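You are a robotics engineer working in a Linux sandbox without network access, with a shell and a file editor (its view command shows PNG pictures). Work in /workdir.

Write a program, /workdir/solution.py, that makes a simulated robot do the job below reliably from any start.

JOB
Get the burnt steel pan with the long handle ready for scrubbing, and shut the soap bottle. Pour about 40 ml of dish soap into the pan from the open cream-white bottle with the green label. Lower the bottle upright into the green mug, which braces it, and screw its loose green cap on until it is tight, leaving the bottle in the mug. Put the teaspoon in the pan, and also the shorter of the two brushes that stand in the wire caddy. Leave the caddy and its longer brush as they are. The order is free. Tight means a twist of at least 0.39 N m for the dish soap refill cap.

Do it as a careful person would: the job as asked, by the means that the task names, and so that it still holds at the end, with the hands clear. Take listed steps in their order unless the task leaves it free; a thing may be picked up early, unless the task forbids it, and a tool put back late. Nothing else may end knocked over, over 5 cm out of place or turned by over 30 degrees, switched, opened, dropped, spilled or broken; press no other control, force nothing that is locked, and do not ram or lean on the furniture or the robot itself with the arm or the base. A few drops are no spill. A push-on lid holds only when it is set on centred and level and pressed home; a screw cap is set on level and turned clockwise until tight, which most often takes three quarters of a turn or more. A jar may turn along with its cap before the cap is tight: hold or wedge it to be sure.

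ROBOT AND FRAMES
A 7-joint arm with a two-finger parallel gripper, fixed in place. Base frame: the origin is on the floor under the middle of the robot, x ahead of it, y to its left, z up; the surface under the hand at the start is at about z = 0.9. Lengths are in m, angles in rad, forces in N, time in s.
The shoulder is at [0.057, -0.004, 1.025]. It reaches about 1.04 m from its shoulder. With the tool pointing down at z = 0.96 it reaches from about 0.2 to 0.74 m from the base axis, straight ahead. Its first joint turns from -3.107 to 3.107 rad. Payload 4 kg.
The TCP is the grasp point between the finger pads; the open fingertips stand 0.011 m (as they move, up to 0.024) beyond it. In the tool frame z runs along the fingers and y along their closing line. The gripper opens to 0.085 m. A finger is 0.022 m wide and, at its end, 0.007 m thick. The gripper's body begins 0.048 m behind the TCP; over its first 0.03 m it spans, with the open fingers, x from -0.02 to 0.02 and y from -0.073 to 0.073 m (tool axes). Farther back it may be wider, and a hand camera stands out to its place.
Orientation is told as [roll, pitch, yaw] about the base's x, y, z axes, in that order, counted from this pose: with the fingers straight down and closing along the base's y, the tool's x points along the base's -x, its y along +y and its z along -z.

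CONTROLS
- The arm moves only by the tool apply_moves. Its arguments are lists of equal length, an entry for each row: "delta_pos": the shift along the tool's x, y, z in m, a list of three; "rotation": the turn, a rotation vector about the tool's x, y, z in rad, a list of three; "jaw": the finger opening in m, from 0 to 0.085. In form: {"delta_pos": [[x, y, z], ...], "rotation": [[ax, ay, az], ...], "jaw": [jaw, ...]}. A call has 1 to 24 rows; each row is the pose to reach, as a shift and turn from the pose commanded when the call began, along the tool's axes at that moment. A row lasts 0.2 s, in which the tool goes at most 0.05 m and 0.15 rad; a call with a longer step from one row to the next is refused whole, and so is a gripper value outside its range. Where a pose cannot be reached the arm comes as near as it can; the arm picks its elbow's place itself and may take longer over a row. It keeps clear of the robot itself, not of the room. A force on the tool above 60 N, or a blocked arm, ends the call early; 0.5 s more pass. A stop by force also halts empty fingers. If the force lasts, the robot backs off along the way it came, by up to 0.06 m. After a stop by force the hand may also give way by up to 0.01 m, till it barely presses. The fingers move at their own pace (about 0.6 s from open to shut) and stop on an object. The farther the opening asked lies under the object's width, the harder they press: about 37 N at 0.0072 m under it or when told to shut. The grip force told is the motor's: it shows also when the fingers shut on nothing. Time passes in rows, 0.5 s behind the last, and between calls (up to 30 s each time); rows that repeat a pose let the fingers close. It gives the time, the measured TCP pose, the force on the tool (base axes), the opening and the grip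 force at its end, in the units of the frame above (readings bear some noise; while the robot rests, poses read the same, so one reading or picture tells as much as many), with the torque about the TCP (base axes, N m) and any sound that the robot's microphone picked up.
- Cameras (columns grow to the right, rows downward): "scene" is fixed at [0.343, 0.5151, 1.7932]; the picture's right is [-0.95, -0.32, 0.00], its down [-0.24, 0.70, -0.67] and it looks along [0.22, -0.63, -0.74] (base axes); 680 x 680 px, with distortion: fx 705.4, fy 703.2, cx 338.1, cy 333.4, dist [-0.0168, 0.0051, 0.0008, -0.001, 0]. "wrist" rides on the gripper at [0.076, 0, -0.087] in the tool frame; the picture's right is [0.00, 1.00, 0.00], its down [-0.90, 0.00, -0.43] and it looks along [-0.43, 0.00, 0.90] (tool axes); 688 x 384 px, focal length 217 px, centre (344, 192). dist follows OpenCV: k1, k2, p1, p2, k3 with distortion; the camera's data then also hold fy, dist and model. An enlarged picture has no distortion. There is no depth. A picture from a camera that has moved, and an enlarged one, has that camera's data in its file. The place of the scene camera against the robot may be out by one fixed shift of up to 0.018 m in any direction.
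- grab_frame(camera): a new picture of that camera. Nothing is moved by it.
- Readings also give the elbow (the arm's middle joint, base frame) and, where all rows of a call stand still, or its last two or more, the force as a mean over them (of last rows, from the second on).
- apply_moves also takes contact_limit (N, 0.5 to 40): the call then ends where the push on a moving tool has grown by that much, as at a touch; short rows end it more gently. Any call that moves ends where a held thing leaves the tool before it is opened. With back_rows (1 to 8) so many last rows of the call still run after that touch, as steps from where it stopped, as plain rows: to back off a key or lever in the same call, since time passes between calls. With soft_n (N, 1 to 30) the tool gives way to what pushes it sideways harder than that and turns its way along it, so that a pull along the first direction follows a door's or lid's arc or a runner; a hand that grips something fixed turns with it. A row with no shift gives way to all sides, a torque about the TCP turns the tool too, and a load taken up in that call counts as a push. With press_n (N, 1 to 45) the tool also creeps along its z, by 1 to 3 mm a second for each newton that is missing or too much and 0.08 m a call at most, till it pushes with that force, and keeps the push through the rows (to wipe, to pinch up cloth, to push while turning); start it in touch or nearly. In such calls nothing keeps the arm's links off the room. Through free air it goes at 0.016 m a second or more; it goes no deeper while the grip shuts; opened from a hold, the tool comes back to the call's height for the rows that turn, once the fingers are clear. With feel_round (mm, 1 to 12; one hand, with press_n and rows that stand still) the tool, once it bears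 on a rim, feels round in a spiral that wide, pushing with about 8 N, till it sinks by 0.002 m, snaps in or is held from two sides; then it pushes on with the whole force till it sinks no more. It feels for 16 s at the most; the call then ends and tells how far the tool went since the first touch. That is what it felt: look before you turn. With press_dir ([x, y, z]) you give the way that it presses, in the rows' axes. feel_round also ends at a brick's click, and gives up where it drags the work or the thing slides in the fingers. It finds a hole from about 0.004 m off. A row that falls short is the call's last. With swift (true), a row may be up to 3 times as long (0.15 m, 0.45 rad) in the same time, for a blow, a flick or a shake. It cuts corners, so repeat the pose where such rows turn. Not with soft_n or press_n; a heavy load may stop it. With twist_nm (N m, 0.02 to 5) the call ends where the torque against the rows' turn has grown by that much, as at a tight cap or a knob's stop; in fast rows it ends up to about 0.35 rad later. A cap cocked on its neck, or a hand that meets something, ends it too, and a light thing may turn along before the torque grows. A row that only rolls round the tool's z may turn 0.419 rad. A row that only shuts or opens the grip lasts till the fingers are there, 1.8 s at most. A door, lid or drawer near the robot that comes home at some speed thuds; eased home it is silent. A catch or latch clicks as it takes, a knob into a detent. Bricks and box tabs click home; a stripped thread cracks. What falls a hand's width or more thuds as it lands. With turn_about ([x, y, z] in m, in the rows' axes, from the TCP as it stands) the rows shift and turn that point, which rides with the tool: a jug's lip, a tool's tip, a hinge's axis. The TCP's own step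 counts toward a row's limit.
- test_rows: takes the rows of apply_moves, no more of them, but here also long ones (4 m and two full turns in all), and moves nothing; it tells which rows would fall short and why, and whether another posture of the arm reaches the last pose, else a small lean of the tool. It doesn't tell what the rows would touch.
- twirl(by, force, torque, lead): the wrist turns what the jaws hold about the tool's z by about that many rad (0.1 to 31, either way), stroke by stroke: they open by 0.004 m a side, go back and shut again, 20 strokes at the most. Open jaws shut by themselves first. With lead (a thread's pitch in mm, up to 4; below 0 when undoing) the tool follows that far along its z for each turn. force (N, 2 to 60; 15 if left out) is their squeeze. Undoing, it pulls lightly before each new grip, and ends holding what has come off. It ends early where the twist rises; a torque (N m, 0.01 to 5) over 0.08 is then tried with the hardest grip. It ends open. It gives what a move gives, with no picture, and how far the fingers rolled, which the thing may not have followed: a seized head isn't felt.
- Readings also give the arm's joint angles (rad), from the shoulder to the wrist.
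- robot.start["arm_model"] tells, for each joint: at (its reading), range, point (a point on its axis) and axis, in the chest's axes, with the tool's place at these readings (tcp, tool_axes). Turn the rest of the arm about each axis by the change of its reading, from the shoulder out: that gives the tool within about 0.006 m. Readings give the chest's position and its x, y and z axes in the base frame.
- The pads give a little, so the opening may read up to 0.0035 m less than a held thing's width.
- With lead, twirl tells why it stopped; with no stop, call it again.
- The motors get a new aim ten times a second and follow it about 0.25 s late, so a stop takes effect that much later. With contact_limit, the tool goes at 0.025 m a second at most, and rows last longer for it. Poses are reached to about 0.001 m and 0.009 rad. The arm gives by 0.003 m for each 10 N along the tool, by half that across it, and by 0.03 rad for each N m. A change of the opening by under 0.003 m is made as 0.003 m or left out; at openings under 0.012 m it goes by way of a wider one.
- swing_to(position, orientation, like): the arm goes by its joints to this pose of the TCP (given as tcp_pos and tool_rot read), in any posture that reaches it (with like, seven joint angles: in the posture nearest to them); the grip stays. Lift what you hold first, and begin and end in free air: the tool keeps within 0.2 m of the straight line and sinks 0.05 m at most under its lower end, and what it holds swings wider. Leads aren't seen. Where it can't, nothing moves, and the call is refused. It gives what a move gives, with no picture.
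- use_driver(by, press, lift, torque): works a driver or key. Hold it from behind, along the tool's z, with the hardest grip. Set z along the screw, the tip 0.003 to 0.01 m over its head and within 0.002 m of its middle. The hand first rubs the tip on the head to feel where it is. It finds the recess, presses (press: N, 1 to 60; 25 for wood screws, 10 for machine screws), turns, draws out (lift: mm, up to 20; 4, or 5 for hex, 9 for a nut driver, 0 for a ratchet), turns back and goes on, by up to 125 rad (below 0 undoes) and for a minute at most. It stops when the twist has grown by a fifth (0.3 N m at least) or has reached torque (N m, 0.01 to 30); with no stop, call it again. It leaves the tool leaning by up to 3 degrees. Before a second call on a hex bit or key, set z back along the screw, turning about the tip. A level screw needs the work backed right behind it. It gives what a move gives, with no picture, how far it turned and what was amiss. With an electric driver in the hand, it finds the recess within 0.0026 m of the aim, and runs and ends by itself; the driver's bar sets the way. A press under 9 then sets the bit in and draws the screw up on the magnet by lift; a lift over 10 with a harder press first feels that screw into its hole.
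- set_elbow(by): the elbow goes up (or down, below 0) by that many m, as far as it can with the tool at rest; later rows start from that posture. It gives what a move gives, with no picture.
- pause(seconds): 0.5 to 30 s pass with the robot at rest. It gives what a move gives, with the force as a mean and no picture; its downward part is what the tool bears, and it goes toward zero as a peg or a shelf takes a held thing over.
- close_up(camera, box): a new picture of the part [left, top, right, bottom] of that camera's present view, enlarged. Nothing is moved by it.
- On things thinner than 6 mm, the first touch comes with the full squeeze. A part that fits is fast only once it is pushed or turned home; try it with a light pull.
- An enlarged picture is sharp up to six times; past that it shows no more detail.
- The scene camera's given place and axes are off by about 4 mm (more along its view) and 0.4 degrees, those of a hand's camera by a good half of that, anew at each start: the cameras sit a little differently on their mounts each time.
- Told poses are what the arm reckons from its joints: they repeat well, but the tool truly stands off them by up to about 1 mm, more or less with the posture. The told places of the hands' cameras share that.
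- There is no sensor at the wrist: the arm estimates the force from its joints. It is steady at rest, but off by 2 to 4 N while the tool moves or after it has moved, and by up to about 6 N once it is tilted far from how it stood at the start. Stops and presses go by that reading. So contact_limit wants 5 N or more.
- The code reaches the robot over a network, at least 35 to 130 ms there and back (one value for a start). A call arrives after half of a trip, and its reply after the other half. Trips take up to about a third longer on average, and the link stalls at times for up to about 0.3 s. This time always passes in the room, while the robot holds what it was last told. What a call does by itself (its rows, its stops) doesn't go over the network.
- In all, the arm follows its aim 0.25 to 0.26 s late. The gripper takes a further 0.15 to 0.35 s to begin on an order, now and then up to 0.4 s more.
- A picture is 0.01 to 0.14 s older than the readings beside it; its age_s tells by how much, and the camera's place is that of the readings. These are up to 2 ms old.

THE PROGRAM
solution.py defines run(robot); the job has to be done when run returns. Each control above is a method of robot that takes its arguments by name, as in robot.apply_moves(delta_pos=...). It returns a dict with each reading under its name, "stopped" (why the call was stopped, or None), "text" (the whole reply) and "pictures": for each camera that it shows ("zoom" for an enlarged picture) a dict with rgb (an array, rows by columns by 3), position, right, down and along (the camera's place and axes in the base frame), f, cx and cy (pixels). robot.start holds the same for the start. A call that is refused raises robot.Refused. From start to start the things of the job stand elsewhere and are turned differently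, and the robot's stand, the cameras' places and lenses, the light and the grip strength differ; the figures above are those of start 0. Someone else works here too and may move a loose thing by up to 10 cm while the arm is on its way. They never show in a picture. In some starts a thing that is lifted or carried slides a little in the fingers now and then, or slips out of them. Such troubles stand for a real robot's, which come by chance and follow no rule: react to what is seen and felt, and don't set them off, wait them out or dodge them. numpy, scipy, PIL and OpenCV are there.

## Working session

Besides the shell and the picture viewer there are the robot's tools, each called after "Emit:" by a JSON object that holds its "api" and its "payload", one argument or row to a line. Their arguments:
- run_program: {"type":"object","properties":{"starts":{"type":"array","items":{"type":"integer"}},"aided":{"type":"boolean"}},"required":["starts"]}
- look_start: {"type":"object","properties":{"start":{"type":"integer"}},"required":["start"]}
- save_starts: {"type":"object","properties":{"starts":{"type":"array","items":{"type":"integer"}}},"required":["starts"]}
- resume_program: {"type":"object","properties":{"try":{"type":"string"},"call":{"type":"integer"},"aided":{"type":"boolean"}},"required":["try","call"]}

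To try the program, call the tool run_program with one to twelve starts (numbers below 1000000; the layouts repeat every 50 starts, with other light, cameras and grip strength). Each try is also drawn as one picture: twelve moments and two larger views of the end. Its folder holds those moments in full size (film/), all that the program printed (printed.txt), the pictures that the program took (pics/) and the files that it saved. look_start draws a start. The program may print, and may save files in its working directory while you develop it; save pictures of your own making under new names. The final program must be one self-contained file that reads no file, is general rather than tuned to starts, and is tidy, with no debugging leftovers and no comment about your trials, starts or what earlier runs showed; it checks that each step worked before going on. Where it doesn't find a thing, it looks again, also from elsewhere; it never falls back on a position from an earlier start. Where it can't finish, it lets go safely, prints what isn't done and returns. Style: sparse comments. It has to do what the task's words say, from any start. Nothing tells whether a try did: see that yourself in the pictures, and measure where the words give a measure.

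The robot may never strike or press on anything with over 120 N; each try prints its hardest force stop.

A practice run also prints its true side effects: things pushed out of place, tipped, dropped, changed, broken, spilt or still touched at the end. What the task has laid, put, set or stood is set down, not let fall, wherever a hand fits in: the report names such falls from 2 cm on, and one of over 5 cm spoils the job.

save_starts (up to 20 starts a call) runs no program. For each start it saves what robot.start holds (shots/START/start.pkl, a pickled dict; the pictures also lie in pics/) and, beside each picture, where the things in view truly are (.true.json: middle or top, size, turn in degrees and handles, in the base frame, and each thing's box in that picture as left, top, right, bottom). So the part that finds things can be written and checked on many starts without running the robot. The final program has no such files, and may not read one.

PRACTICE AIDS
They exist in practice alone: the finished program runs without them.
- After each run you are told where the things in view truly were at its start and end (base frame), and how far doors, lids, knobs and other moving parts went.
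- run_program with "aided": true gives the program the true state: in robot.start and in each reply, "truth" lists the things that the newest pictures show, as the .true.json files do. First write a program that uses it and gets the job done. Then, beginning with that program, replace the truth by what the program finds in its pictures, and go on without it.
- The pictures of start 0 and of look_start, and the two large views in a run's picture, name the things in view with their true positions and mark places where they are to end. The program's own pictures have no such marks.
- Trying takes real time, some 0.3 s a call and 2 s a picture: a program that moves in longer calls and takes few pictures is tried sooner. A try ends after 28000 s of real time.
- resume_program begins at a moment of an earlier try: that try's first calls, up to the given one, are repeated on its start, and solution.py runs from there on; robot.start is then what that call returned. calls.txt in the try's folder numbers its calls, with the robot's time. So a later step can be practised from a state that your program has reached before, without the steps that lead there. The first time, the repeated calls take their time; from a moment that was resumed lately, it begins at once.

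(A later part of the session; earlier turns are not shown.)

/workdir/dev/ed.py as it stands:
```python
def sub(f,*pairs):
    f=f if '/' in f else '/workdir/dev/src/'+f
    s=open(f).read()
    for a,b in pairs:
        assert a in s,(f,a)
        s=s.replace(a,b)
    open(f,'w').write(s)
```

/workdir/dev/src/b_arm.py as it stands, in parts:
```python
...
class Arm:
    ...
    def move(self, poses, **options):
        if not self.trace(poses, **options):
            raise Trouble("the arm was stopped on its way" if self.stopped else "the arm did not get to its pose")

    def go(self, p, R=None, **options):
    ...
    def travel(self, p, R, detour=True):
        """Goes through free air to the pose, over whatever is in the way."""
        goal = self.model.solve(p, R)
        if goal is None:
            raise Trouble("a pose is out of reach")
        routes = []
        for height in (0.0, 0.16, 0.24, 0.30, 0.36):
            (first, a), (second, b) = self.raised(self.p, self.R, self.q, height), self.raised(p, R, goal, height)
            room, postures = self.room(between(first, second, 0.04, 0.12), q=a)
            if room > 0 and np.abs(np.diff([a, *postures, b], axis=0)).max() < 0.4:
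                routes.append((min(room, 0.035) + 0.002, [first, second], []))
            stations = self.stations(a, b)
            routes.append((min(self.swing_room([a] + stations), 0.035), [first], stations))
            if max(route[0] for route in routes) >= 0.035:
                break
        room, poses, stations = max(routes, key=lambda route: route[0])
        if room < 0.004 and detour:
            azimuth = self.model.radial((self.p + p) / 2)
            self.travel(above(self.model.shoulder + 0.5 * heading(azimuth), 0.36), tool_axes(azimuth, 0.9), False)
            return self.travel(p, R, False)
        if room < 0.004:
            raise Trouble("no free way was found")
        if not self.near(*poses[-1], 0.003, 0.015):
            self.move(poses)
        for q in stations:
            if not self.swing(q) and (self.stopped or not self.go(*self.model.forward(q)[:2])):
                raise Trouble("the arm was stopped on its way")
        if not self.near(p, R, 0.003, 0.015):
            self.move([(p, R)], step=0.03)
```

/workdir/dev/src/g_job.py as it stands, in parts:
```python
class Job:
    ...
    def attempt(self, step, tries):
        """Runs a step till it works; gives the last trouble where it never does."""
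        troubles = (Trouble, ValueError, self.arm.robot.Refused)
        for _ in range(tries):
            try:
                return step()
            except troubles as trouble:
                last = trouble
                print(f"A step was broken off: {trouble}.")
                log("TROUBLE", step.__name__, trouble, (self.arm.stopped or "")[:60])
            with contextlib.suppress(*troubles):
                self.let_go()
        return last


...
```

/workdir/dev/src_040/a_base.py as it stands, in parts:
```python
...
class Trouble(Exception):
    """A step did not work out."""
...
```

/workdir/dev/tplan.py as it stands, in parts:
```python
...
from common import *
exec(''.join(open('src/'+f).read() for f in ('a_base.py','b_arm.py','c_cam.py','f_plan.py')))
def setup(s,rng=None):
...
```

View /workdir/view/a.png

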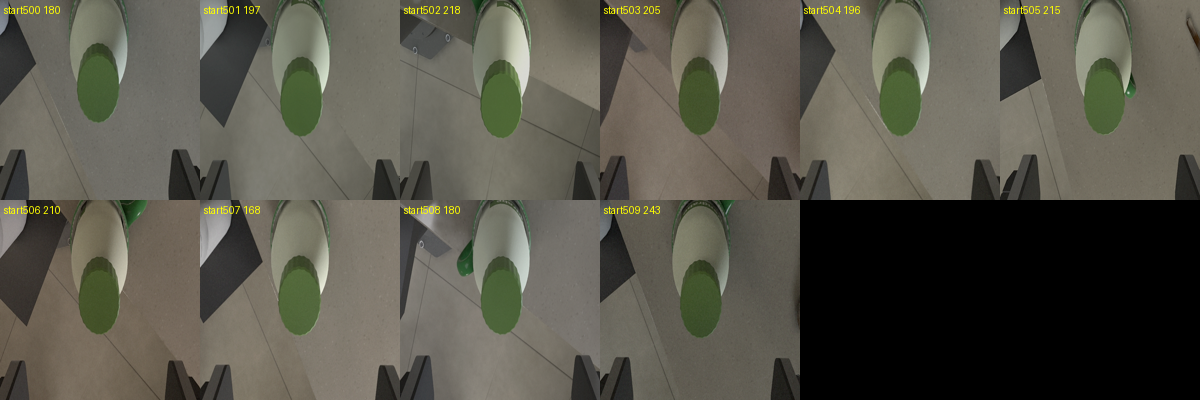

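View /workdir/runs/041_start505/film.png

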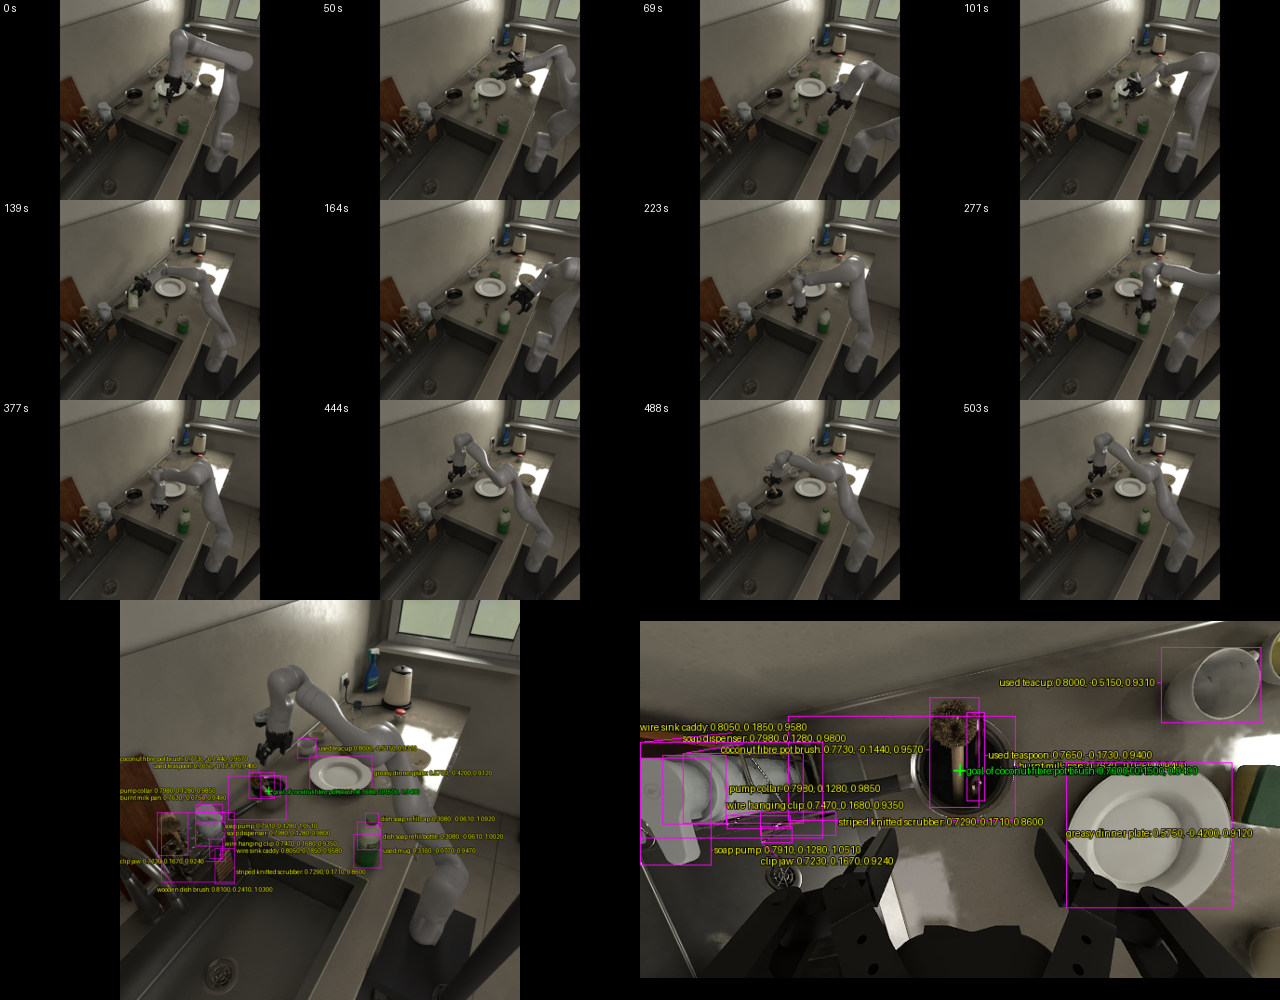

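```bash
cd /workdir/dev; cat ../runs/0[34]*/log.txt | grep -o "stopped[^;]*" | sed 's/[0-9.]\+/N/g' | cut -c1-70 | sort | uniq -c | sort -rn | head; cat > /tmp/e.py <<'EOF'
from ed import *
sub('b_arm.py',("""            raise Trouble("the arm was stopped on its way" if self.stopped else "the arm did not get to its pose")
""","""            raise Trouble(self.hindrance())

    def hindrance(self):
        return self.stopped.split(";")[0] if self.stopped else "the arm did not get to its pose"
"""),("""                raise Trouble("the arm was stopped on its way")
""","""                raise Trouble(self.hindrance())
"""))
sub('g_job.py',("""print(f"A step was broken off: {trouble}.")""","""print(f"The {step.__name__} step was broken off: {trouble}.")"""))
EOF
PYTHONPATH=. python3 /tmp/e.py; python3 fin.py | head -1; cd ..; python3 -c "import solution"
```

```text
    139 stopped in row N: the force on the tool changed by as much as was ask 
    123 stopped in row N: the force on the tool changed by as much as was aske
     71 stopped in row N: the held thing left the tool
      1 stopped on its way stopped in row N: the held thing left the tool
      1 stopped in row N: the force on the tool passed its limit at N N (the  
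1987 lines; longest [(125, 1229), (126, 386), (126, 1135), (126, 1254), (126, 1554), (127, 690), (127, 874), (128, 1248)]
```

Emit:
{"api": "run_program", "payload": {
  "starts": [560,561,562,563,564,565,566,567,568,569,570,571]
}}

```text
start 560: the program ran to its end; ended at 951 s after 537 calls; force stops 0; side effects: none; picture: runs/042_start560/film.png
truly, at the start (base frame, m): dish soap refill bottle middle [0.631, -0.102, 0.995], turned -65.0 degrees; burnt milk pan middle [0.763, -0.125, 0.949], turned 90.0 degrees; used mug middle [0.248, -0.448, 0.947], turned 151.0 degrees; used teaspoon middle [0.456, -0.179, 0.907], turned 31.0 degrees; coconut fibre pot brush middle [0.763, 0.185, 1.004], turned 130.0 degrees; dish soap refill cap middle [0.48, -0.1, 0.909], turned -90.0 degrees; tap spout middle [0.673, 0.368, 1.193], turned to 0.0 degrees (shut 0.0, open 55.0)
truly, at the end (base frame, m): dish soap refill bottle middle [0.265, -0.46, 1.002], turned 9.0 degrees; burnt milk pan middle [0.763, -0.125, 0.949], turned 90.0 degrees; used mug middle [0.251, -0.448, 0.947], turned 139.0 degrees; used teaspoon middle [0.768, -0.227, 0.946], turned 163.0 degrees; coconut fibre pot brush middle [0.773, -0.197, 0.957], turned 115.0 degrees; soap pump middle [0.791, 0.078, 1.051], slid to -0.0 (shut 0.0, open 0.011); pump collar middle [0.798, 0.078, 0.985], turned -91.0 degrees; soap dispenser middle [0.798, 0.078, 0.98], turned -91.0 degrees; wire hanging clip middle [0.747, 0.118, 0.935], turned -90.0 degrees; clip jaw middle [0.723, 0.117, 0.924], turned to -0.0 degrees (shut -20.0, open 24.0); greasy dinner plate middle [0.575, -0.47, 0.912], turned -90.0 degrees; wire sink caddy middle [0.805, 0.135, 0.958], turned -90.0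 degrees; wooden dish brush middle [0.811, 0.192, 1.03], turned 145.0 degrees; striped knitted scrubber middle [0.729, 0.121, 0.86], its own corners [[0.726, 0.164, 0.813], [0.728, 0.088, 0.805], [0.735, 0.078, 0.906], [0.727, 0.152, 0.914]], 13% lying open; used teacup middle [0.8, -0.565, 0.931], turned -60.0 degrees
truly, parts that move: tap spout turns from 0 (shut) to 55 (open) degrees: 0 at the start, 0 to 0 on the way, 0 at the end; soap pump slides from 0 (shut) to 11 (open) mm: -0 at the start, -0 to -0 on the way, -0 at the end; cutlery unit drawer slides from 0 (shut) to 565 (open) mm: 0 at the start, 0 to 0 on the way, 0 at the end; clip jaw turns from -20 (shut) to 24 (open) degrees: -0 at the start, -0 to -0 on the way, -0 at the end; tap lever turns from 0 (shut) to 18 (open) degrees: 0 at the start, 0 to 0 on the way, 0 at the end; tap heat hub turns from 0 (shut) to 70 (open) degrees: -0 at the start, -0 to -0 on the way, -0 at the end
The cap step was broken off: the cap was not felt to get tight.
The cap step was broken off: the cap was not felt to get tight.
The cap step was broken off: the cap was not felt to get tight.
The cap step was broken off: the cap was not felt to get tight.
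The cap step was broken off: the cap was not felt to get tight.
The cap step was broken off: the cap was not felt to get tight.
Not done: screwing the cap on (the cap was not felt to get tight).
Soap poured: 39 ml. Twist on the cap: 0.32 N m.

start 561: the program ran to its end; ended at 368 s after 206 calls; force stops 0; side effects: none; picture: runs/042_start561/film.png
truly, at the start (base frame, m): dish soap refill bottle middle [0.625, -0.017, 0.995], turned -92.0 degrees; burnt milk pan middle [0.813, -0.075, 0.949], turned 90.0 degrees; used mug middle [0.288, -0.035, 0.947], turned 130.0 degrees; used teaspoon middle [0.661, -0.159, 0.907], turned -119.0 degrees; coconut fibre pot brush middle [0.812, 0.235, 1.004], turned 130.0 degrees; dish soap refill cap middle [0.53, -0.05, 0.909], turned -90.0 degrees
truly, at the end (base frame, m): dish soap refill bottle middle [0.299, -0.049, 1.002], turned -122.0 degrees; burnt milk pan middle [0.813, -0.075, 0.949], turned 90.0 degrees; used mug middle [0.288, -0.034, 0.947], turned 127.0 degrees; used teaspoon middle [0.814, -0.173, 0.943], turned 171.0 degrees; coconut fibre pot brush middle [0.824, -0.144, 0.957], turned 124.0 degrees; soap pump middle [0.841, 0.128, 1.051], slid to -0.0 (shut 0.0, open 0.011); pump collar middle [0.848, 0.127, 0.985], turned -91.0 degrees; soap dispenser middle [0.848, 0.127, 0.98], turned -91.0 degrees; wire hanging clip middle [0.796, 0.168, 0.935], turned -90.0 degrees; clip jaw middle [0.772, 0.167, 0.924], turned to -0.0 degrees (shut -20.0, open 24.0); greasy dinner plate middle [0.625, -0.42, 0.912], turned -90.0 degrees; wooden dish brush middle [0.859, 0.241, 1.03], turned 145.0 degrees; wire sink caddy middle [0.855, 0.185, 0.958], turned -90.0 degrees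; used teacup middle [0.85, -0.515, 0.931], turned -60.0 degrees; striped knitted scrubber middle [0.779, 0.17, 0.86], its own corners [[0.776, 0.213, 0.813], [0.777, 0.138, 0.805], [0.785, 0.127, 0.906], [0.777, 0.202, 0.914]], 14% lying open
truly, parts that move: tap spout turns from 0 (shut) to 55 (open) degrees: 0 at the start, 0 to 0 on the way, 0 at the end; soap pump slides from 0 (shut) to 11 (open) mm: -0 at the start, -0 to -0 on the way, -0 at the end; clip jaw turns from -20 (shut) to 24 (open) degrees: -0 at the start, -0 to -0 on the way, -0 at the end; tap lever turns from 0 (shut) to 18 (open) degrees: 0 at the start, 0 to 0 on the way, 0 at the end; cutlery unit drawer slides from 0 (shut) to 565 (open) mm: 0 at the start, 0 to 0 on the way, 0 at the end; tap heat hub turns from 0 (shut) to 70 (open) degrees: -0 at the start, -0 to -0 on the way, -0 at the end
Soap poured: 38 ml. Twist on the cap: 0.44 N m.

start 562: the program ran to its end; ended at 412 s after 236 calls; force stops 0; side effects: none; picture: runs/042_start562/film.png
truly, at the start (base frame, m): dish soap refill bottle middle [0.645, -0.191, 0.995], turned 89.0 degrees; burnt milk pan middle [0.82, -0.161, 0.949], turned 112.0 degrees; used mug middle [0.306, -0.428, 0.947], turned 178.0 degrees; used teaspoon middle [0.517, -0.228, 0.907], turned -153.0 degrees; coconut fibre pot brush middle [0.813, 0.185, 1.004], turned 130.0 degrees; dish soap refill cap middle [0.53, -0.1, 0.909], turned -90.0 degrees
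truly, at the end (base frame, m): dish soap refill bottle middle [0.324, -0.428, 1.002], turned 23.0 degrees; burnt milk pan middle [0.819, -0.161, 0.949], turned 112.0 degrees; used mug middle [0.307, -0.427, 0.947], turned 176.0 degrees; used teaspoon middle [0.855, -0.255, 0.946], turned 164.0 degrees; coconut fibre pot brush middle [0.858, -0.226, 0.957], turned 115.0 degrees; soap pump middle [0.841, 0.078, 1.051], slid to -0.0 (shut 0.0, open 0.011); pump collar middle [0.848, 0.077, 0.985], turned -91.0 degrees; soap dispenser middle [0.848, 0.077, 0.98], turned -91.0 degrees; greasy dinner plate middle [0.625, -0.47, 0.912], turned -90.0 degrees; clip jaw middle [0.772, 0.117, 0.924], turned to -0.0 degrees (shut -20.0, open 24.0); wire hanging clip middle [0.796, 0.118, 0.935], turned -90.0 degrees; wire sink caddy middle [0.854, 0.135, 0.958], turned -90.0 degrees; wooden dish brush middle [0.859, 0.191, 1.03], turned 145.0 degrees; used teacup middle [0.85, -0.565, 0.931], turned -60.0 degrees; striped knitted scrubber middle [0.779, 0.12, 0.86], its own corners [[0.776, 0.163, 0.813], [0.778, 0.088, 0.805], [0.785, 0.077, 0.906], [0.777, 0.151, 0.914]], 13% lying open
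truly, parts that move: tap spout turns from 0 (shut) to 55 (open) degrees: 0 at the start, 0 to 0 on the way, 0 at the end; soap pump slides from 0 (shut) to 11 (open) mm: -0 at the start, -0 to -0 on the way, -0 at the end; clip jaw turns from -20 (shut) to 24 (open) degrees: -0 at the start, -0 to -0 on the way, -0 at the end; tap lever turns from 0 (shut) to 18 (open) degrees: 0 at the start, 0 to 0 on the way, 0 at the end; tap heat hub turns from 0 (shut) to 70 (open) degrees: -0 at the start, -0 to -0 on the way, -0 at the end
Soap poured: 38 ml. Twist on the cap: 0.42 N m.

start 563: the program ran to its end; ended at 391 s after 245 calls; force stops 0; side effects: none; picture: runs/042_start563/film.png
truly, at the start (base frame, m): dish soap refill bottle middle [0.627, -0.081, 0.995], turned 97.0 degrees; burnt milk pan middle [0.763, -0.125, 0.949], turned 90.0 degrees; used mug middle [0.247, -0.252, 0.947], turned -161.0 degrees; used teaspoon middle [0.514, -0.242, 0.907], turned 144.0 degrees; coconut fibre pot brush middle [0.763, 0.185, 1.004], turned 130.0 degrees; tap spout middle [0.673, 0.368, 1.193], turned to 0.0 degrees (shut 0.0, open 55.0); wooden dish brush middle [0.81, 0.19, 1.03], turned 146.0 degrees; tap lever middle [0.782, 0.28, 1.033], turned to 0.0 degrees (shut 0.0, open 18.0); dish soap refill cap middle [0.48, -0.1, 0.909], turned -90.0 degrees; soap pump middle [0.791, 0.076, 1.051], slid to -0.0 (shut 0.0, open 0.011); clip jaw middle [0.723, 0.116, 0.924], turned to -0.0 degrees (shut -20.0, open 24.0); tap heat hub middle [0.77, 0.305, 0.997], turned to -0.0 degrees (shut 0.0, open 70.0); wire hanging clip middle [0.747, 0.117, 0.935], turned -90.0 degrees; pump collar middle [0.798, 0.076, 0.985], turned -91.0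 degrees
truly, at the end (base frame, m): dish soap refill bottle middle [0.264, -0.247, 1.002], turned 31.0 degrees; burnt milk pan middle [0.763, -0.125, 0.949], turned 90.0 degrees; used mug middle [0.248, -0.252, 0.947], turned -164.0 degrees; used teaspoon middle [0.769, -0.23, 0.947], turned 159.0 degrees; coconut fibre pot brush middle [0.773, -0.197, 0.957], turned 111.0 degrees; soap pump middle [0.791, 0.078, 1.051], slid to -0.0 (shut 0.0, open 0.011); pump collar middle [0.798, 0.078, 0.985], turned -91.0 degrees; soap dispenser middle [0.798, 0.078, 0.98], turned -91.0 degrees; wire hanging clip middle [0.747, 0.118, 0.935], turned -90.0 degrees; clip jaw middle [0.722, 0.117, 0.924], turned to -0.0 degrees (shut -20.0, open 24.0); greasy dinner plate middle [0.575, -0.47, 0.912], turned -90.0 degrees; wire sink caddy middle [0.805, 0.135, 0.958], turned -90.0 degrees; wooden dish brush middle [0.81, 0.192, 1.03], turned 145.0 degrees; striped knitted scrubber middle [0.729, 0.12, 0.86], its own corners [[0.726, 0.163, 0.813], [0.728, 0.088, 0.805], [0.735, 0.078, 0.906], [0.727, 0.152, 0.914]], 14% lying open; used teacup middle [0.8, -0.565, 0.931], turned -60.0 degrees
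truly, parts that move: tap spout turns from 0 (shut) to 55 (open) degrees: 0 at the start, 0 to 0 on the way, 0 at the end; tap lever turns from 0 (shut) to 18 (open) degrees: 0 at the start, 0 to 0 on the way, 0 at the end; soap pump slides from 0 (shut) to 11 (open) mm: -0 at the start, -0 to -0 on the way, -0 at the end; clip jaw turns from -20 (shut) to 24 (open) degrees: -0 at the start, -0 to -0 on the way, -0 at the end; tap heat hub turns from 0 (shut) to 70 (open) degrees: -0 at the start, -0 to -0 on the way, -0 at the end; cutlery unit drawer slides from 0 (shut) to 565 (open) mm: 0 at the start, 0 to 0 on the way, 0 at the end
Soap poured: 38 ml. Twist on the cap: 0.53 N m.

start 564: the program ran to its end; ended at 410 s after 243 calls; force stops 0; side effects: none; picture: runs/042_start564/film.png
truly, at the start (base frame, m): dish soap refill bottle middle [0.603, -0.109, 0.995], turned -78.0 degrees; burnt milk pan middle [0.858, -0.156, 0.949], turned 69.0 degrees; used mug middle [0.302, -0.364, 0.947], turned -162.0 degrees; used teaspoon middle [0.604, -0.203, 0.907], turned -18.0 degrees; coconut fibre pot brush middle [0.813, 0.185, 1.004], turned 130.0 degrees; dish soap refill cap middle [0.53, -0.1, 0.909], turned -90.0 degrees
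truly, at the end (base frame, m): dish soap refill bottle middle [0.318, -0.358, 1.002], turned 161.0 degrees; burnt milk pan middle [0.858, -0.156, 0.949], turned 69.0 degrees; used mug middle [0.301, -0.362, 0.947], turned -167.0 degrees; used teaspoon middle [0.83, -0.244, 0.941], turned -5.0 degrees; coconut fibre pot brush middle [0.84, -0.217, 0.959], turned 112.0 degrees; soap pump middle [0.841, 0.078, 1.051], slid to -0.0 (shut 0.0, open 0.011); pump collar middle [0.848, 0.078, 0.985], turned -91.0 degrees; soap dispenser middle [0.848, 0.078, 0.98], turned -91.0 degrees; greasy dinner plate middle [0.625, -0.47, 0.912], turned -90.0 degrees; wire hanging clip middle [0.797, 0.118, 0.935], turned -90.0 degrees; clip jaw middle [0.773, 0.117, 0.924], turned to -0.0 degrees (shut -20.0, open 24.0); wire sink caddy middle [0.855, 0.135, 0.958], turned -90.0 degrees; wooden dish brush middle [0.86, 0.192, 1.03], turned 145.0 degrees; used teacup middle [0.85, -0.565, 0.931], turned -60.0 degrees; striped knitted scrubber middle [0.779, 0.121, 0.86], its own corners [[0.775, 0.164, 0.813], [0.778, 0.088, 0.805], [0.785, 0.078, 0.906], [0.777, 0.152, 0.914]], 13% lying open
truly, parts that move: tap spout turns from 0 (shut) to 55 (open) degrees: 0 at the start, 0 to 0 on the way, 0 at the end; cutlery unit drawer slides from 0 (shut) to 565 (open) mm: 0 at the start, 0 to 0 on the way, 0 at the end; soap pump slides from 0 (shut) to 11 (open) mm: -0 at the start, -0 to -0 on the way, -0 at the end; clip jaw turns from -20 (shut) to 24 (open) degrees: -0 at the start, -0 to -0 on the way, -0 at the end; tap lever turns from 0 (shut) to 18 (open) degrees: 0 at the start, 0 to 0 on the way, 0 at the end; tap heat hub turns from 0 (shut) to 70 (open) degrees: -0 at the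 start, -0 to -0 on the way, -0 at the end
Soap poured: 37 ml. Twist on the cap: 0.40 N m.

start 565: the program ran to its end; ended at 460 s after 253 calls; force stops 0; side effects: none; picture: runs/042_start565/film.png
truly, at the start (base frame, m): dish soap refill bottle middle [0.632, -0.119, 0.995], turned 166.0 degrees; burnt milk pan middle [0.813, -0.125, 0.949], turned 90.0 degrees; used mug middle [0.382, -0.156, 0.947], turned -61.0 degrees; used teaspoon middle [0.562, -0.221, 0.907], turned 32.0 degrees; coconut fibre pot brush middle [0.813, 0.185, 1.004], turned 130.0 degrees; dish soap refill cap middle [0.53, -0.1, 0.909], turned -90.0 degrees
truly, at the end (base frame, m): dish soap refill bottle middle [0.376, -0.139, 1.002], turned -3.0 degrees; burnt milk pan middle [0.813, -0.125, 0.949], turned 90.0 degrees; used mug middle [0.381, -0.156, 0.947], turned -73.0 degrees; used teaspoon middle [0.819, -0.228, 0.946], turned 162.0 degrees; coconut fibre pot brush middle [0.823, -0.196, 0.957], turned 118.0 degrees; soap pump middle [0.841, 0.076, 1.051], slid to -0.0 (shut 0.0, open 0.011); pump collar middle [0.848, 0.076, 0.985], turned -91.0 degrees; soap dispenser middle [0.848, 0.076, 0.98], turned -91.0 degrees; wire hanging clip middle [0.797, 0.117, 0.935], turned -90.0 degrees; clip jaw middle [0.773, 0.116, 0.924], turned to -0.0 degrees (shut -20.0, open 24.0); wooden dish brush middle [0.861, 0.19, 1.03], turned 146.0 degrees; greasy dinner plate middle [0.625, -0.47, 0.912], turned -90.0 degrees; wire sink caddy middle [0.855, 0.134, 0.958], turned -90.0 degrees; dish soap refill cap middle [0.376, -0.139, 1.092], turned 171.0 degrees; used teacup middle [0.85, -0.565, 0.931], turned -60.0 degrees; striped knitted scrubber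 middle [0.779, 0.12, 0.86], its own corners [[0.776, 0.163, 0.813], [0.778, 0.087, 0.805], [0.785, 0.076, 0.906], [0.777, 0.151, 0.915]], 14% lying open
truly, parts that move: tap spout turns from 0 (shut) to 55 (open) degrees: 0 at the start, 0 to 0 on the way, 0 at the end; soap pump slides from 0 (shut) to 11 (open) mm: -0 at the start, -0 to -0 on the way, -0 at the end; clip jaw turns from -20 (shut) to 24 (open) degrees: -0 at the start, -0 to -0 on the way, -0 at the end; tap lever turns from 0 (shut) to 18 (open) degrees: 0 at the start, 0 to 0 on the way, 0 at the end; tap heat hub turns from 0 (shut) to 70 (open) degrees: -0 at the start, -0 to -0 on the way, -0 at the end
Soap poured: 39 ml. Twist on the cap: 0.41 N m.

start 566: the program ran to its end; ended at 425 s after 266 calls; force stops 0; side effects: none; picture: runs/042_start566/film.png
truly, at the start (base frame, m): dish soap refill bottle middle [0.511, -0.147, 0.995], turned -17.0 degrees; burnt milk pan middle [0.759, -0.116, 0.949], turned 88.0 degrees; used mug middle [0.266, -0.214, 0.947], turned -129.0 degrees; used teaspoon middle [0.604, -0.083, 0.907], turned 105.0 degrees; coconut fibre pot brush middle [0.763, 0.235, 1.004], turned 130.0 degrees; dish soap refill cap middle [0.48, -0.05, 0.909], turned -90.0 degrees
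truly, at the end (base frame, m): dish soap refill bottle middle [0.276, -0.2, 1.002], turned -63.0 degrees; burnt milk pan middle [0.759, -0.116, 0.949], turned 88.0 degrees; used mug middle [0.263, -0.214, 0.947], turned -133.0 degrees; used teaspoon middle [0.762, -0.215, 0.946], turned 165.0 degrees; coconut fibre pot brush middle [0.767, -0.186, 0.957], turned 119.0 degrees; soap pump middle [0.79, 0.128, 1.051], slid to -0.0 (shut 0.0, open 0.011); pump collar middle [0.797, 0.128, 0.985], turned -91.0 degrees; greasy dinner plate middle [0.575, -0.42, 0.912], turned -90.0 degrees; soap dispenser middle [0.797, 0.128, 0.98], turned -91.0 degrees; used teacup middle [0.8, -0.515, 0.931], turned -60.0 degrees; wire hanging clip middle [0.746, 0.168, 0.935], turned -90.0 degrees; clip jaw middle [0.722, 0.167, 0.924], turned to -0.0 degrees (shut -20.0, open 24.0); wire sink caddy middle [0.804, 0.185, 0.958], turned -90.0 degrees; dish soap refill cap middle [0.276, -0.2, 1.092], turned -71.0 degrees; wooden dish brush middle [0.809, 0.242, 1.03], turned 145.0 degrees; striped knitted scrubber middle [0.729, 0.171, 0.86], its own corners [[0.726, 0.214, 0.813], [0.728, 0.138, 0.805], [0.735, 0.128, 0.906], [0.727, 0.202, 0.914]], 13% lying open
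truly, parts that move: tap spout turns from 0 (shut) to 55 (open) degrees: 0 at the start, 0 to 0 on the way, 0 at the end; soap pump slides from 0 (shut) to 11 (open) mm: -0 at the start, -0 to -0 on the way, -0 at the end; cutlery unit drawer slides from 0 (shut) to 565 (open) mm: 0 at the start, 0 to 0 on the way, 0 at the end; clip jaw turns from -20 (shut) to 24 (open) degrees: -0 at the start, -0 to -0 on the way, -0 at the end; tap lever turns from 0 (shut) to 18 (open) degrees: 0 at the start, 0 to 0 on the way, 0 at the end; tap heat hub turns from 0 (shut) to 70 (open) degrees: -0 at the start, -0 to -0 on the way, -0 at the end
The soap step was broken off: the dose is not measured out.
Soap poured: 39 ml. Twist on the cap: 0.51 N m.

start 567: the program ran to its end; ended at 588 s after 359 calls; force stops 0; side effects: none; picture: runs/042_start567/film.png
truly, at the start (base frame, m): dish soap refill bottle middle [0.631, -0.135, 0.995], turned -22.0 degrees; burnt milk pan middle [0.809, -0.237, 0.949], turned -83.0 degrees; used mug middle [0.378, -0.086, 0.947], turned 166.0 degrees; used teaspoon middle [0.548, -0.263, 0.907], turned -22.0 degrees; coconut fibre pot brush middle [0.763, 0.185, 1.004], turned 130.0 degrees; dish soap refill cap middle [0.48, -0.1, 0.909], turned -90.0 degrees; tap spout middle [0.673, 0.368, 1.193], turned to 0.0 degrees (shut 0.0, open 55.0)
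truly, at the end (base frame, m): dish soap refill bottle middle [0.397, -0.093, 1.002], turned -38.0 degrees; burnt milk pan middle [0.809, -0.237, 0.949], turned -83.0 degrees; used mug middle [0.381, -0.086, 0.947], turned 158.0 degrees; used teaspoon middle [0.802, -0.175, 0.942], turned -19.0 degrees; coconut fibre pot brush middle [0.816, -0.157, 0.959], turned 114.0 degrees; soap pump middle [0.791, 0.077, 1.051], slid to -0.0 (shut 0.0, open 0.011); pump collar middle [0.798, 0.076, 0.985], turned -91.0 degrees; soap dispenser middle [0.798, 0.076, 0.98], turned -91.0 degrees; wooden dish brush middle [0.81, 0.19, 1.03], turned 145.0 degrees; wire hanging clip middle [0.747, 0.117, 0.935], turned -90.0 degrees; clip jaw middle [0.723, 0.116, 0.924], turned to -0.0 degrees (shut -20.0, open 24.0); wire sink caddy middle [0.805, 0.134, 0.958], turned -90.0 degrees; dish soap refill cap middle [0.397, -0.093, 1.092], turned 74.0 degrees; striped knitted scrubber middle [0.729, 0.12, 0.86], its own corners [[0.726, 0.163, 0.813], [0.727, 0.087, 0.805], [0.735, 0.077, 0.906], [0.727, 0.151, 0.915]], 14% lying open; wooden chopping board middle [0.881, 0.26, 1.093], turned -90.0 degrees
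truly, parts that move: tap spout turns from 0 (shut) to 55 (open) degrees: 0 at the start, 0 to 0 on the way, 0 at the end; soap pump slides from 0 (shut) to 11 (open) mm: -0 at the start, -0 to -0 on the way, -0 at the end; clip jaw turns from -20 (shut) to 24 (open) degrees: -0 at the start, -0 to -0 on the way, -0 at the end; tap lever turns from 0 (shut) to 18 (open) degrees: 0 at the start, 0 to 0 on the way, 0 at the end; tap heat hub turns from 0 (shut) to 70 (open) degrees: -0 at the start, -0 to -0 on the way, -0 at the end
The soap step was broken off: the dose is not measured out.
The soap step was broken off: the bottle did not come up with the hand.
The soap step was broken off: the dose is not measured out.
The cap step was broken off: row 1 steps farther than a row can; nothing moved.
Soap poured: 39 ml. Twist on the cap: 0.48 N m.

start 568: the program ran to its end; ended at 387 s after 221 calls; force stops 0; side effects: none; picture: runs/042_start568/film.png
truly, at the start (base frame, m): dish soap refill bottle middle [0.586, -0.16, 0.995], turned 98.0 degrees; burnt milk pan middle [0.763, -0.125, 0.949], turned 90.0 degrees; used mug middle [0.274, -0.112, 0.947], turned 162.0 degrees; used teaspoon middle [0.503, -0.265, 0.907], turned 24.0 degrees; coconut fibre pot brush middle [0.762, 0.185, 1.004], turned 130.0 degrees; dish soap refill cap middle [0.48, -0.1, 0.909], turned -90.0 degrees
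truly, at the end (base frame, m): dish soap refill bottle middle [0.289, -0.117, 1.002], turned 44.0 degrees; burnt milk pan middle [0.763, -0.125, 0.949], turned 90.0 degrees; used mug middle [0.272, -0.11, 0.947], turned 157.0 degrees; used teaspoon middle [0.765, -0.226, 0.945], turned 165.0 degrees; coconut fibre pot brush middle [0.773, -0.197, 0.957], turned 116.0 degrees; soap pump middle [0.791, 0.079, 1.051], slid to -0.0 (shut 0.0, open 0.011); pump collar middle [0.798, 0.079, 0.985], turned -92.0 degrees; soap dispenser middle [0.798, 0.079, 0.98], turned -92.0 degrees; wire hanging clip middle [0.747, 0.119, 0.935], turned -90.0 degrees; clip jaw middle [0.723, 0.118, 0.924], turned to -0.0 degrees (shut -20.0, open 24.0); greasy dinner plate middle [0.575, -0.47, 0.912], turned -90.0 degrees; wire sink caddy middle [0.805, 0.136, 0.958], turned -90.0 degrees; wooden dish brush middle [0.811, 0.193, 1.03], turned 145.0 degrees; striped knitted scrubber middle [0.729, 0.121, 0.86], its own corners [[0.725, 0.164, 0.813], [0.728, 0.088, 0.805], [0.735, 0.079, 0.906], [0.727, 0.153, 0.914]], 13% lying open; used teacup middle [0.8, -0.565, 0.931], turned -60.0 degrees; dish soap refill cap middle [0.289, -0.117, 1.092], turned -79.0 degrees
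truly, parts that move: tap spout turns from 0 (shut) to 55 (open) degrees: 0 at the start, 0 to 0 on the way, 0 at the end; soap pump slides from 0 (shut) to 11 (open) mm: -0 at the start, -0 to -0 on the way, -0 at the end; clip jaw turns from -20 (shut) to 24 (open) degrees: -0 at the start, -0 to -0 on the way, -0 at the end; cutlery unit drawer slides from 0 (shut) to 565 (open) mm: 0 at the start, 0 to 0 on the way, 0 at the end; tap lever turns from 0 (shut) to 18 (open) degrees: 0 at the start, 0 to 0 on the way, 0 at the end; tap heat hub turns from 0 (shut) to 70 (open) degrees: -0 at the start, -0 to -0 on the way, -0 at the end
Soap poured: 38 ml. Twist on the cap: 0.41 N m.

start 569: the program ran to its end; ended at 528 s after 323 calls; force stops 0; side effects: none; picture: runs/042_start569/film.png
truly, at the start (base frame, m): dish soap refill bottle middle [0.781, -0.037, 0.995], turned -9.0 degrees; burnt milk pan middle [0.816, -0.251, 0.949], turned -92.0 degrees; used mug middle [0.337, -0.251, 0.947], turned -145.0 degrees; used teaspoon middle [0.515, -0.18, 0.907], turned -144.0 degrees; coconut fibre pot brush middle [0.763, 0.235, 1.004], turned 130.0 degrees; tap spout middle [0.673, 0.418, 1.193], turned to 0.0 degrees (shut 0.0, open 55.0); dish soap refill cap middle [0.48, -0.05, 0.909], turned -90.0 degrees; wooden dish brush middle [0.81, 0.24, 1.03], turned 146.0 degrees; clip jaw middle [0.723, 0.166, 0.924], turned to -0.0 degrees (shut -20.0, open 24.0); tap lever middle [0.782, 0.33, 1.033], turned to 0.0 degrees (shut 0.0, open 18.0); soap pump middle [0.791, 0.126, 1.051], slid to -0.0 (shut 0.0, open 0.011); tap heat hub middle [0.77, 0.355, 0.997], turned to -0.0 degrees (shut 0.0, open 70.0); wire hanging clip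 middle [0.747, 0.167, 0.935], turned -90.0 degrees; pump collar middle [0.798, 0.126, 0.985], turned -91.0 degrees
truly, at the end (base frame, m): dish soap refill bottle middle [0.352, -0.242, 1.002], turned -30.0 degrees; burnt milk pan middle [0.816, -0.251, 0.949], turned -92.0 degrees; used mug middle [0.337, -0.252, 0.947], turned -147.0 degrees; used teaspoon middle [0.836, -0.196, 0.945], turned -180.0 degrees; coconut fibre pot brush middle [0.829, -0.164, 0.958], turned 162.0 degrees; soap pump middle [0.791, 0.128, 1.051], slid to -0.0 (shut 0.0, open 0.011); pump collar middle [0.798, 0.127, 0.985], turned -91.0 degrees; soap dispenser middle [0.798, 0.127, 0.98], turned -91.0 degrees; used teacup middle [0.8, -0.515, 0.931], turned -60.0 degrees; wire hanging clip middle [0.747, 0.168, 0.935], turned -90.0 degrees; greasy dinner plate middle [0.575, -0.42, 0.912], turned -90.0 degrees; clip jaw middle [0.723, 0.167, 0.924], turned to -0.0 degrees (shut -20.0, open 24.0); wire sink caddy middle [0.805, 0.185, 0.958], turned -90.0 degrees; wooden dish brush middle [0.81, 0.241, 1.03], turned 145.0 degrees
truly, parts that move: tap spout turns from 0 (shut) to 55 (open) degrees: 0 at the start, 0 to 0 on the way, 0 at the end; clip jaw turns from -20 (shut) to 24 (open) degrees: -0 at the start, -0 to -0 on the way, -0 at the end; tap lever turns from 0 (shut) to 18 (open) degrees: 0 at the start, 0 to 0 on the way, 0 at the end; soap pump slides from 0 (shut) to 11 (open) mm: -0 at the start, -0 to -0 on the way, -0 at the end; tap heat hub turns from 0 (shut) to 70 (open) degrees: -0 at the start, -0 to -0 on the way, -0 at the end; cutlery unit drawer slides from 0 (shut) to 565 (open) mm: 0 at the start, 0 to 0 on the way, 0 at the end
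The soap step was broken off: the bottle did not come up with the hand.
The soap step was broken off: the dose is not measured out.
The soap step was broken off: the dose is not measured out.
The spoon step was broken off: the spoon did not come up with the hand.
Soap poured: 41 ml. Twist on the cap: 0.46 N m.

start 570: the program ran to its end; ended at 455 s after 264 calls; force stops 0; side effects: none; picture: runs/042_start570/film.png
truly, at the start (base frame, m): dish soap refill bottle middle [0.545, -0.13, 0.995], turned 170.0 degrees; burnt milk pan middle [0.763, -0.075, 0.949], turned 90.0 degrees; used mug middle [0.366, -0.097, 0.947], turned -46.0 degrees; used teaspoon middle [0.416, -0.249, 0.907], turned 1.0 degrees; coconut fibre pot brush middle [0.762, 0.235, 1.004], turned 130.0 degrees; dish soap refill cap middle [0.48, -0.05, 0.909], turned -90.0 degrees
truly, at the end (base frame, m): dish soap refill bottle middle [0.353, -0.085, 1.002], turned 170.0 degrees; burnt milk pan middle [0.763, -0.075, 0.949], turned 90.0 degrees; used mug middle [0.365, -0.098, 0.947], turned -48.0 degrees; used teaspoon middle [0.768, -0.177, 0.946], turned 167.0 degrees; coconut fibre pot brush middle [0.773, -0.145, 0.957], turned 122.0 degrees; soap pump middle [0.791, 0.127, 1.051], slid to -0.0 (shut 0.0, open 0.011); pump collar middle [0.798, 0.127, 0.985], turned -91.0 degrees; soap dispenser middle [0.798, 0.127, 0.98], turned -91.0 degrees; dish soap refill cap middle [0.353, -0.085, 1.092], turned -36.0 degrees; wire hanging clip middle [0.746, 0.167, 0.935], turned -90.0 degrees; clip jaw middle [0.722, 0.166, 0.924], turned to -0.0 degrees (shut -20.0, open 24.0); greasy dinner plate middle [0.575, -0.42, 0.912], turned -90.0 degrees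; wire sink caddy middle [0.805, 0.184, 0.958], turned -90.0 degrees; wooden dish brush middle [0.81, 0.241, 1.03], turned 146.0 degrees; striped knitted scrubber middle [0.729, 0.17, 0.86], its own corners [[0.726, 0.213, 0.813], [0.727, 0.138, 0.805], [0.735, 0.127, 0.906], [0.727, 0.201, 0.914]], 14% lying open; used teacup middle [0.8, -0.515, 0.931], turned -60.0 degrees
truly, parts that move: tap spout turns from 0 (shut) to 55 (open) degrees: 0 at the start, 0 to 0 on the way, 0 at the end; soap pump slides from 0 (shut) to 11 (open) mm: -0 at the start, -0 to -0 on the way, -0 at the end; clip jaw turns from -20 (shut) to 24 (open) degrees: -0 at the start, -0 to -0 on the way, -0 at the end; tap lever turns from 0 (shut) to 18 (open) degrees: 0 at the start, 0 to 0 on the way, 0 at the end; tap heat hub turns from 0 (shut) to 70 (open) degrees: -0 at the start, -0 to -0 on the way, -0 at the end
The soap step was broken off: the dose is not measured out.
Soap poured: 43 ml. Twist on the cap: 0.45 N m.

start 571: the program ran to its end; ended at 507 s after 319 calls; force stops 0; side effects: none; picture: runs/042_start571/film.png
truly, at the start (base frame, m): dish soap refill bottle middle [0.587, -0.08, 0.995], turned 134.0 degrees; burnt milk pan middle [0.776, -0.163, 0.949], turned 109.0 degrees; used mug middle [0.219, -0.243, 0.947], turned -101.0 degrees; used teaspoon middle [0.511, -0.196, 0.907], turned -178.0 degrees; coconut fibre pot brush middle [0.763, 0.185, 1.004], turned 130.0 degrees; dish soap refill cap middle [0.48, -0.1, 0.909], turned -90.0 degrees; tap spout middle [0.673, 0.368, 1.193], turned to 0.0 degrees (shut 0.0, open 55.0); soap pump middle [0.791, 0.076, 1.051], slid to -0.0 (shut 0.0, open 0.011)
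truly, at the end (base frame, m): dish soap refill bottle middle [0.225, -0.226, 1.002], turned 112.0 degrees; burnt milk pan middle [0.776, -0.163, 0.949], turned 109.0 degrees; used mug middle [0.22, -0.243, 0.947], turned -103.0 degrees; used teaspoon middle [0.804, -0.263, 0.946], turned 165.0 degrees; coconut fibre pot brush middle [0.811, -0.231, 0.957], turned 112.0 degrees; soap pump middle [0.791, 0.077, 1.051], slid to -0.0 (shut 0.0, open 0.011); pump collar middle [0.798, 0.076, 0.985], turned -91.0 degrees; soap dispenser middle [0.798, 0.076, 0.98], turned -91.0 degrees; greasy dinner plate middle [0.575, -0.47, 0.912], turned -90.0 degrees; used teacup middle [0.8, -0.565, 0.931], turned -60.0 degrees; wire hanging clip middle [0.747, 0.117, 0.935], turned -90.0 degrees; clip jaw middle [0.723, 0.116, 0.924], turned to -0.0 degrees (shut -20.0, open 24.0); wire sink caddy middle [0.805, 0.134, 0.958], turned -90.0 degrees; wooden dish brush middle [0.81, 0.19, 1.03], turned 145.0 degrees
truly, parts that move: tap spout turns from 0 (shut) to 55 (open) degrees: 0 at the start, 0 to 0 on the way, 0 at the end; soap pump slides from 0 (shut) to 11 (open) mm: -0 at the start, -0 to -0 on the way, -0 at the end; cutlery unit drawer slides from 0 (shut) to 565 (open) mm: 0 at the start, 0 to 0 on the way, 0 at the end; clip jaw turns from -20 (shut) to 24 (open) degrees: -0 at the start, -0 to -0 on the way, -0 at the end; tap lever turns from 0 (shut) to 18 (open) degrees: 0 at the start, 0 to 0 on the way, 0 at the end; tap heat hub turns from 0 (shut) to 70 (open) degrees: -0 at the start, -0 to -0 on the way, -0 at the end
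The soap step was broken off: the bottle does not go down into the mug.
The spoon step was broken off: the spoon was not where the hand went for it.
Soap poured: 42 ml. Twist on the cap: 0.64 N m.
```

```bash
cd /workdir/dev; cp ../solution.py final_042.py; cat src/[a-g]_*.py rec.py > ../solution.py; cat ex_tight.txt | head -60; cat res.py; cat tw.sh
```

```text
R=arm.R;top=above(arm.p,MUG_FLOOR+CAPPED_H);arm.jaw=0.024
def rel():
    T=REC.T;return int((T['cap']['yaw']-T['bottle']['yaw'])%360),int(T['bottle']['yaw']),int(T['mug']['yaw'])
def stroke(jaw,off,n=8,step=0.14,press=55.5):
    top[:2]=REC.T['cap']['centre'][:2];c0=top.copy();top[:]=top+off*R[:,1]*[1,1,0]
    arm.go(top+0.04*UP,R);arm.grip(0.06);arm.grip(jaw)
    arm.settle(top+0.031*UP,R);arm.feel(top+(0.015 if jaw<0.08 else -0.08)*UP,R,step=0.003);arm.rows([(arm.p,arm.R)]*8,press_n=min(press,45))
    d0=(1000*(REC.T['cap']['centre']-c0)@R[:,:2]).round();F0=(arm.force@R[:,:2]).round();eyes.close_up(top,0.04,False)
    tw=[];F=[];y0=REC.T['cap']['yaw'];z0=arm.p[2]
    for k in range(1,n+1):
        shift=np.r_[0.25*(top-arm.p)[:2],np.clip(0.00025*(arm.force[2]-press),-0.003,0.003)]
        arm.rows(between((arm.p,arm.R),(arm.p+shift,turn(-k*step*UP)@R),0.01,0.08))
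        tw.append(arm.torque[2]);F.append(arm.force[2])
        if arm.stopped or arm.p[2]<z0-0.004: break
    say(jaw,off,'shift',d0,F0,'n',k,'F',np.round(np.mean(F[-5:])),'T',np.round(np.mean(tw[-5:]),2),'follow',round((y0-REC.T['cap']['yaw'])%360/np.degrees(k*step),2),rel()[0],(1000*(arm.p-top)).round(1),arm.width,bool(arm.stopped))
    arm.go(arm.p+0.03*UP,step=0.01);arm.go(top+0.04*UP);eyes.frame('wrist')
for jaw in (0.085,0.029):
    for off in (0,0.002,-0.002): stroke(jaw,off)
stroke(0.0,0)
# res.py RUN CALL 'code' : build a solution that restores the snapshot and runs code (job, robot available)
import sys,pickle,glob
run,n,code=sys.argv[1],int(sys.argv[2]),sys.argv[3]
S=pickle.load(open('/workdir/runs/%s/snap.pkl'%run,'rb'));b=S[max(k for k in S if k<=n)]
src=''.join(open(f).read() for f in sorted(glob.glob('/workdir/dev/src/[a-g]_*.py')))
src+='''
def run(robot):
    robot.start=dict(robot.start,pictures={c:robot.grab_frame(camera=c)["pictures"][c] for c in ("wrist","scene")})
    job=Job(robot);S=pickle.loads(%r)
    job.__dict__.update(S['job']);job.eyes.__dict__.update(S['eyes']);job.world.__dict__.update(S['world']);job.eyes.recalibrate=lambda *a:None
    arm,eyes,world=job.arm,job.eyes,job.world
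'''%b+''.join('    '+l+'\n' for l in code.split('\n'))
open('/workdir/solution.py','w').write(src+open('/workdir/dev/rec.py').read())
for d in /workdir/runs/$1*; do echo -n "${d##*start}: "; grep -A1 "rub_round " $d/log.txt | grep -o "bottle\[[^]]*\] y[-0-9]*\|cap\[[^]]*\] y[-0-9]*\|mug\[[^]]*\] y[-0-9]*\|twist .*" | python3 -c "
import sys,re
b=c=m=None;o=[]
for l in sys.stdin:
    n=[float(x) for x in re.findall(r'-?\d+\.?\d*(?:e[-+]\d+)?',l)]
    if l[0]=='b': b=n[-1]
    elif l[0]=='c': c=n[-1]
    elif l[0]=='m': m=n[-1]
    else: o.append('[%s b%s %.2f F%d (%.0f,%.0f,%.0f)]'%(None if b is None or c is None else int((c-b)%360),None if b is None else int(b),n[2],n[5],*n[6:9]))
print(' '.join(o[-${2:-8}:]))"; done
```

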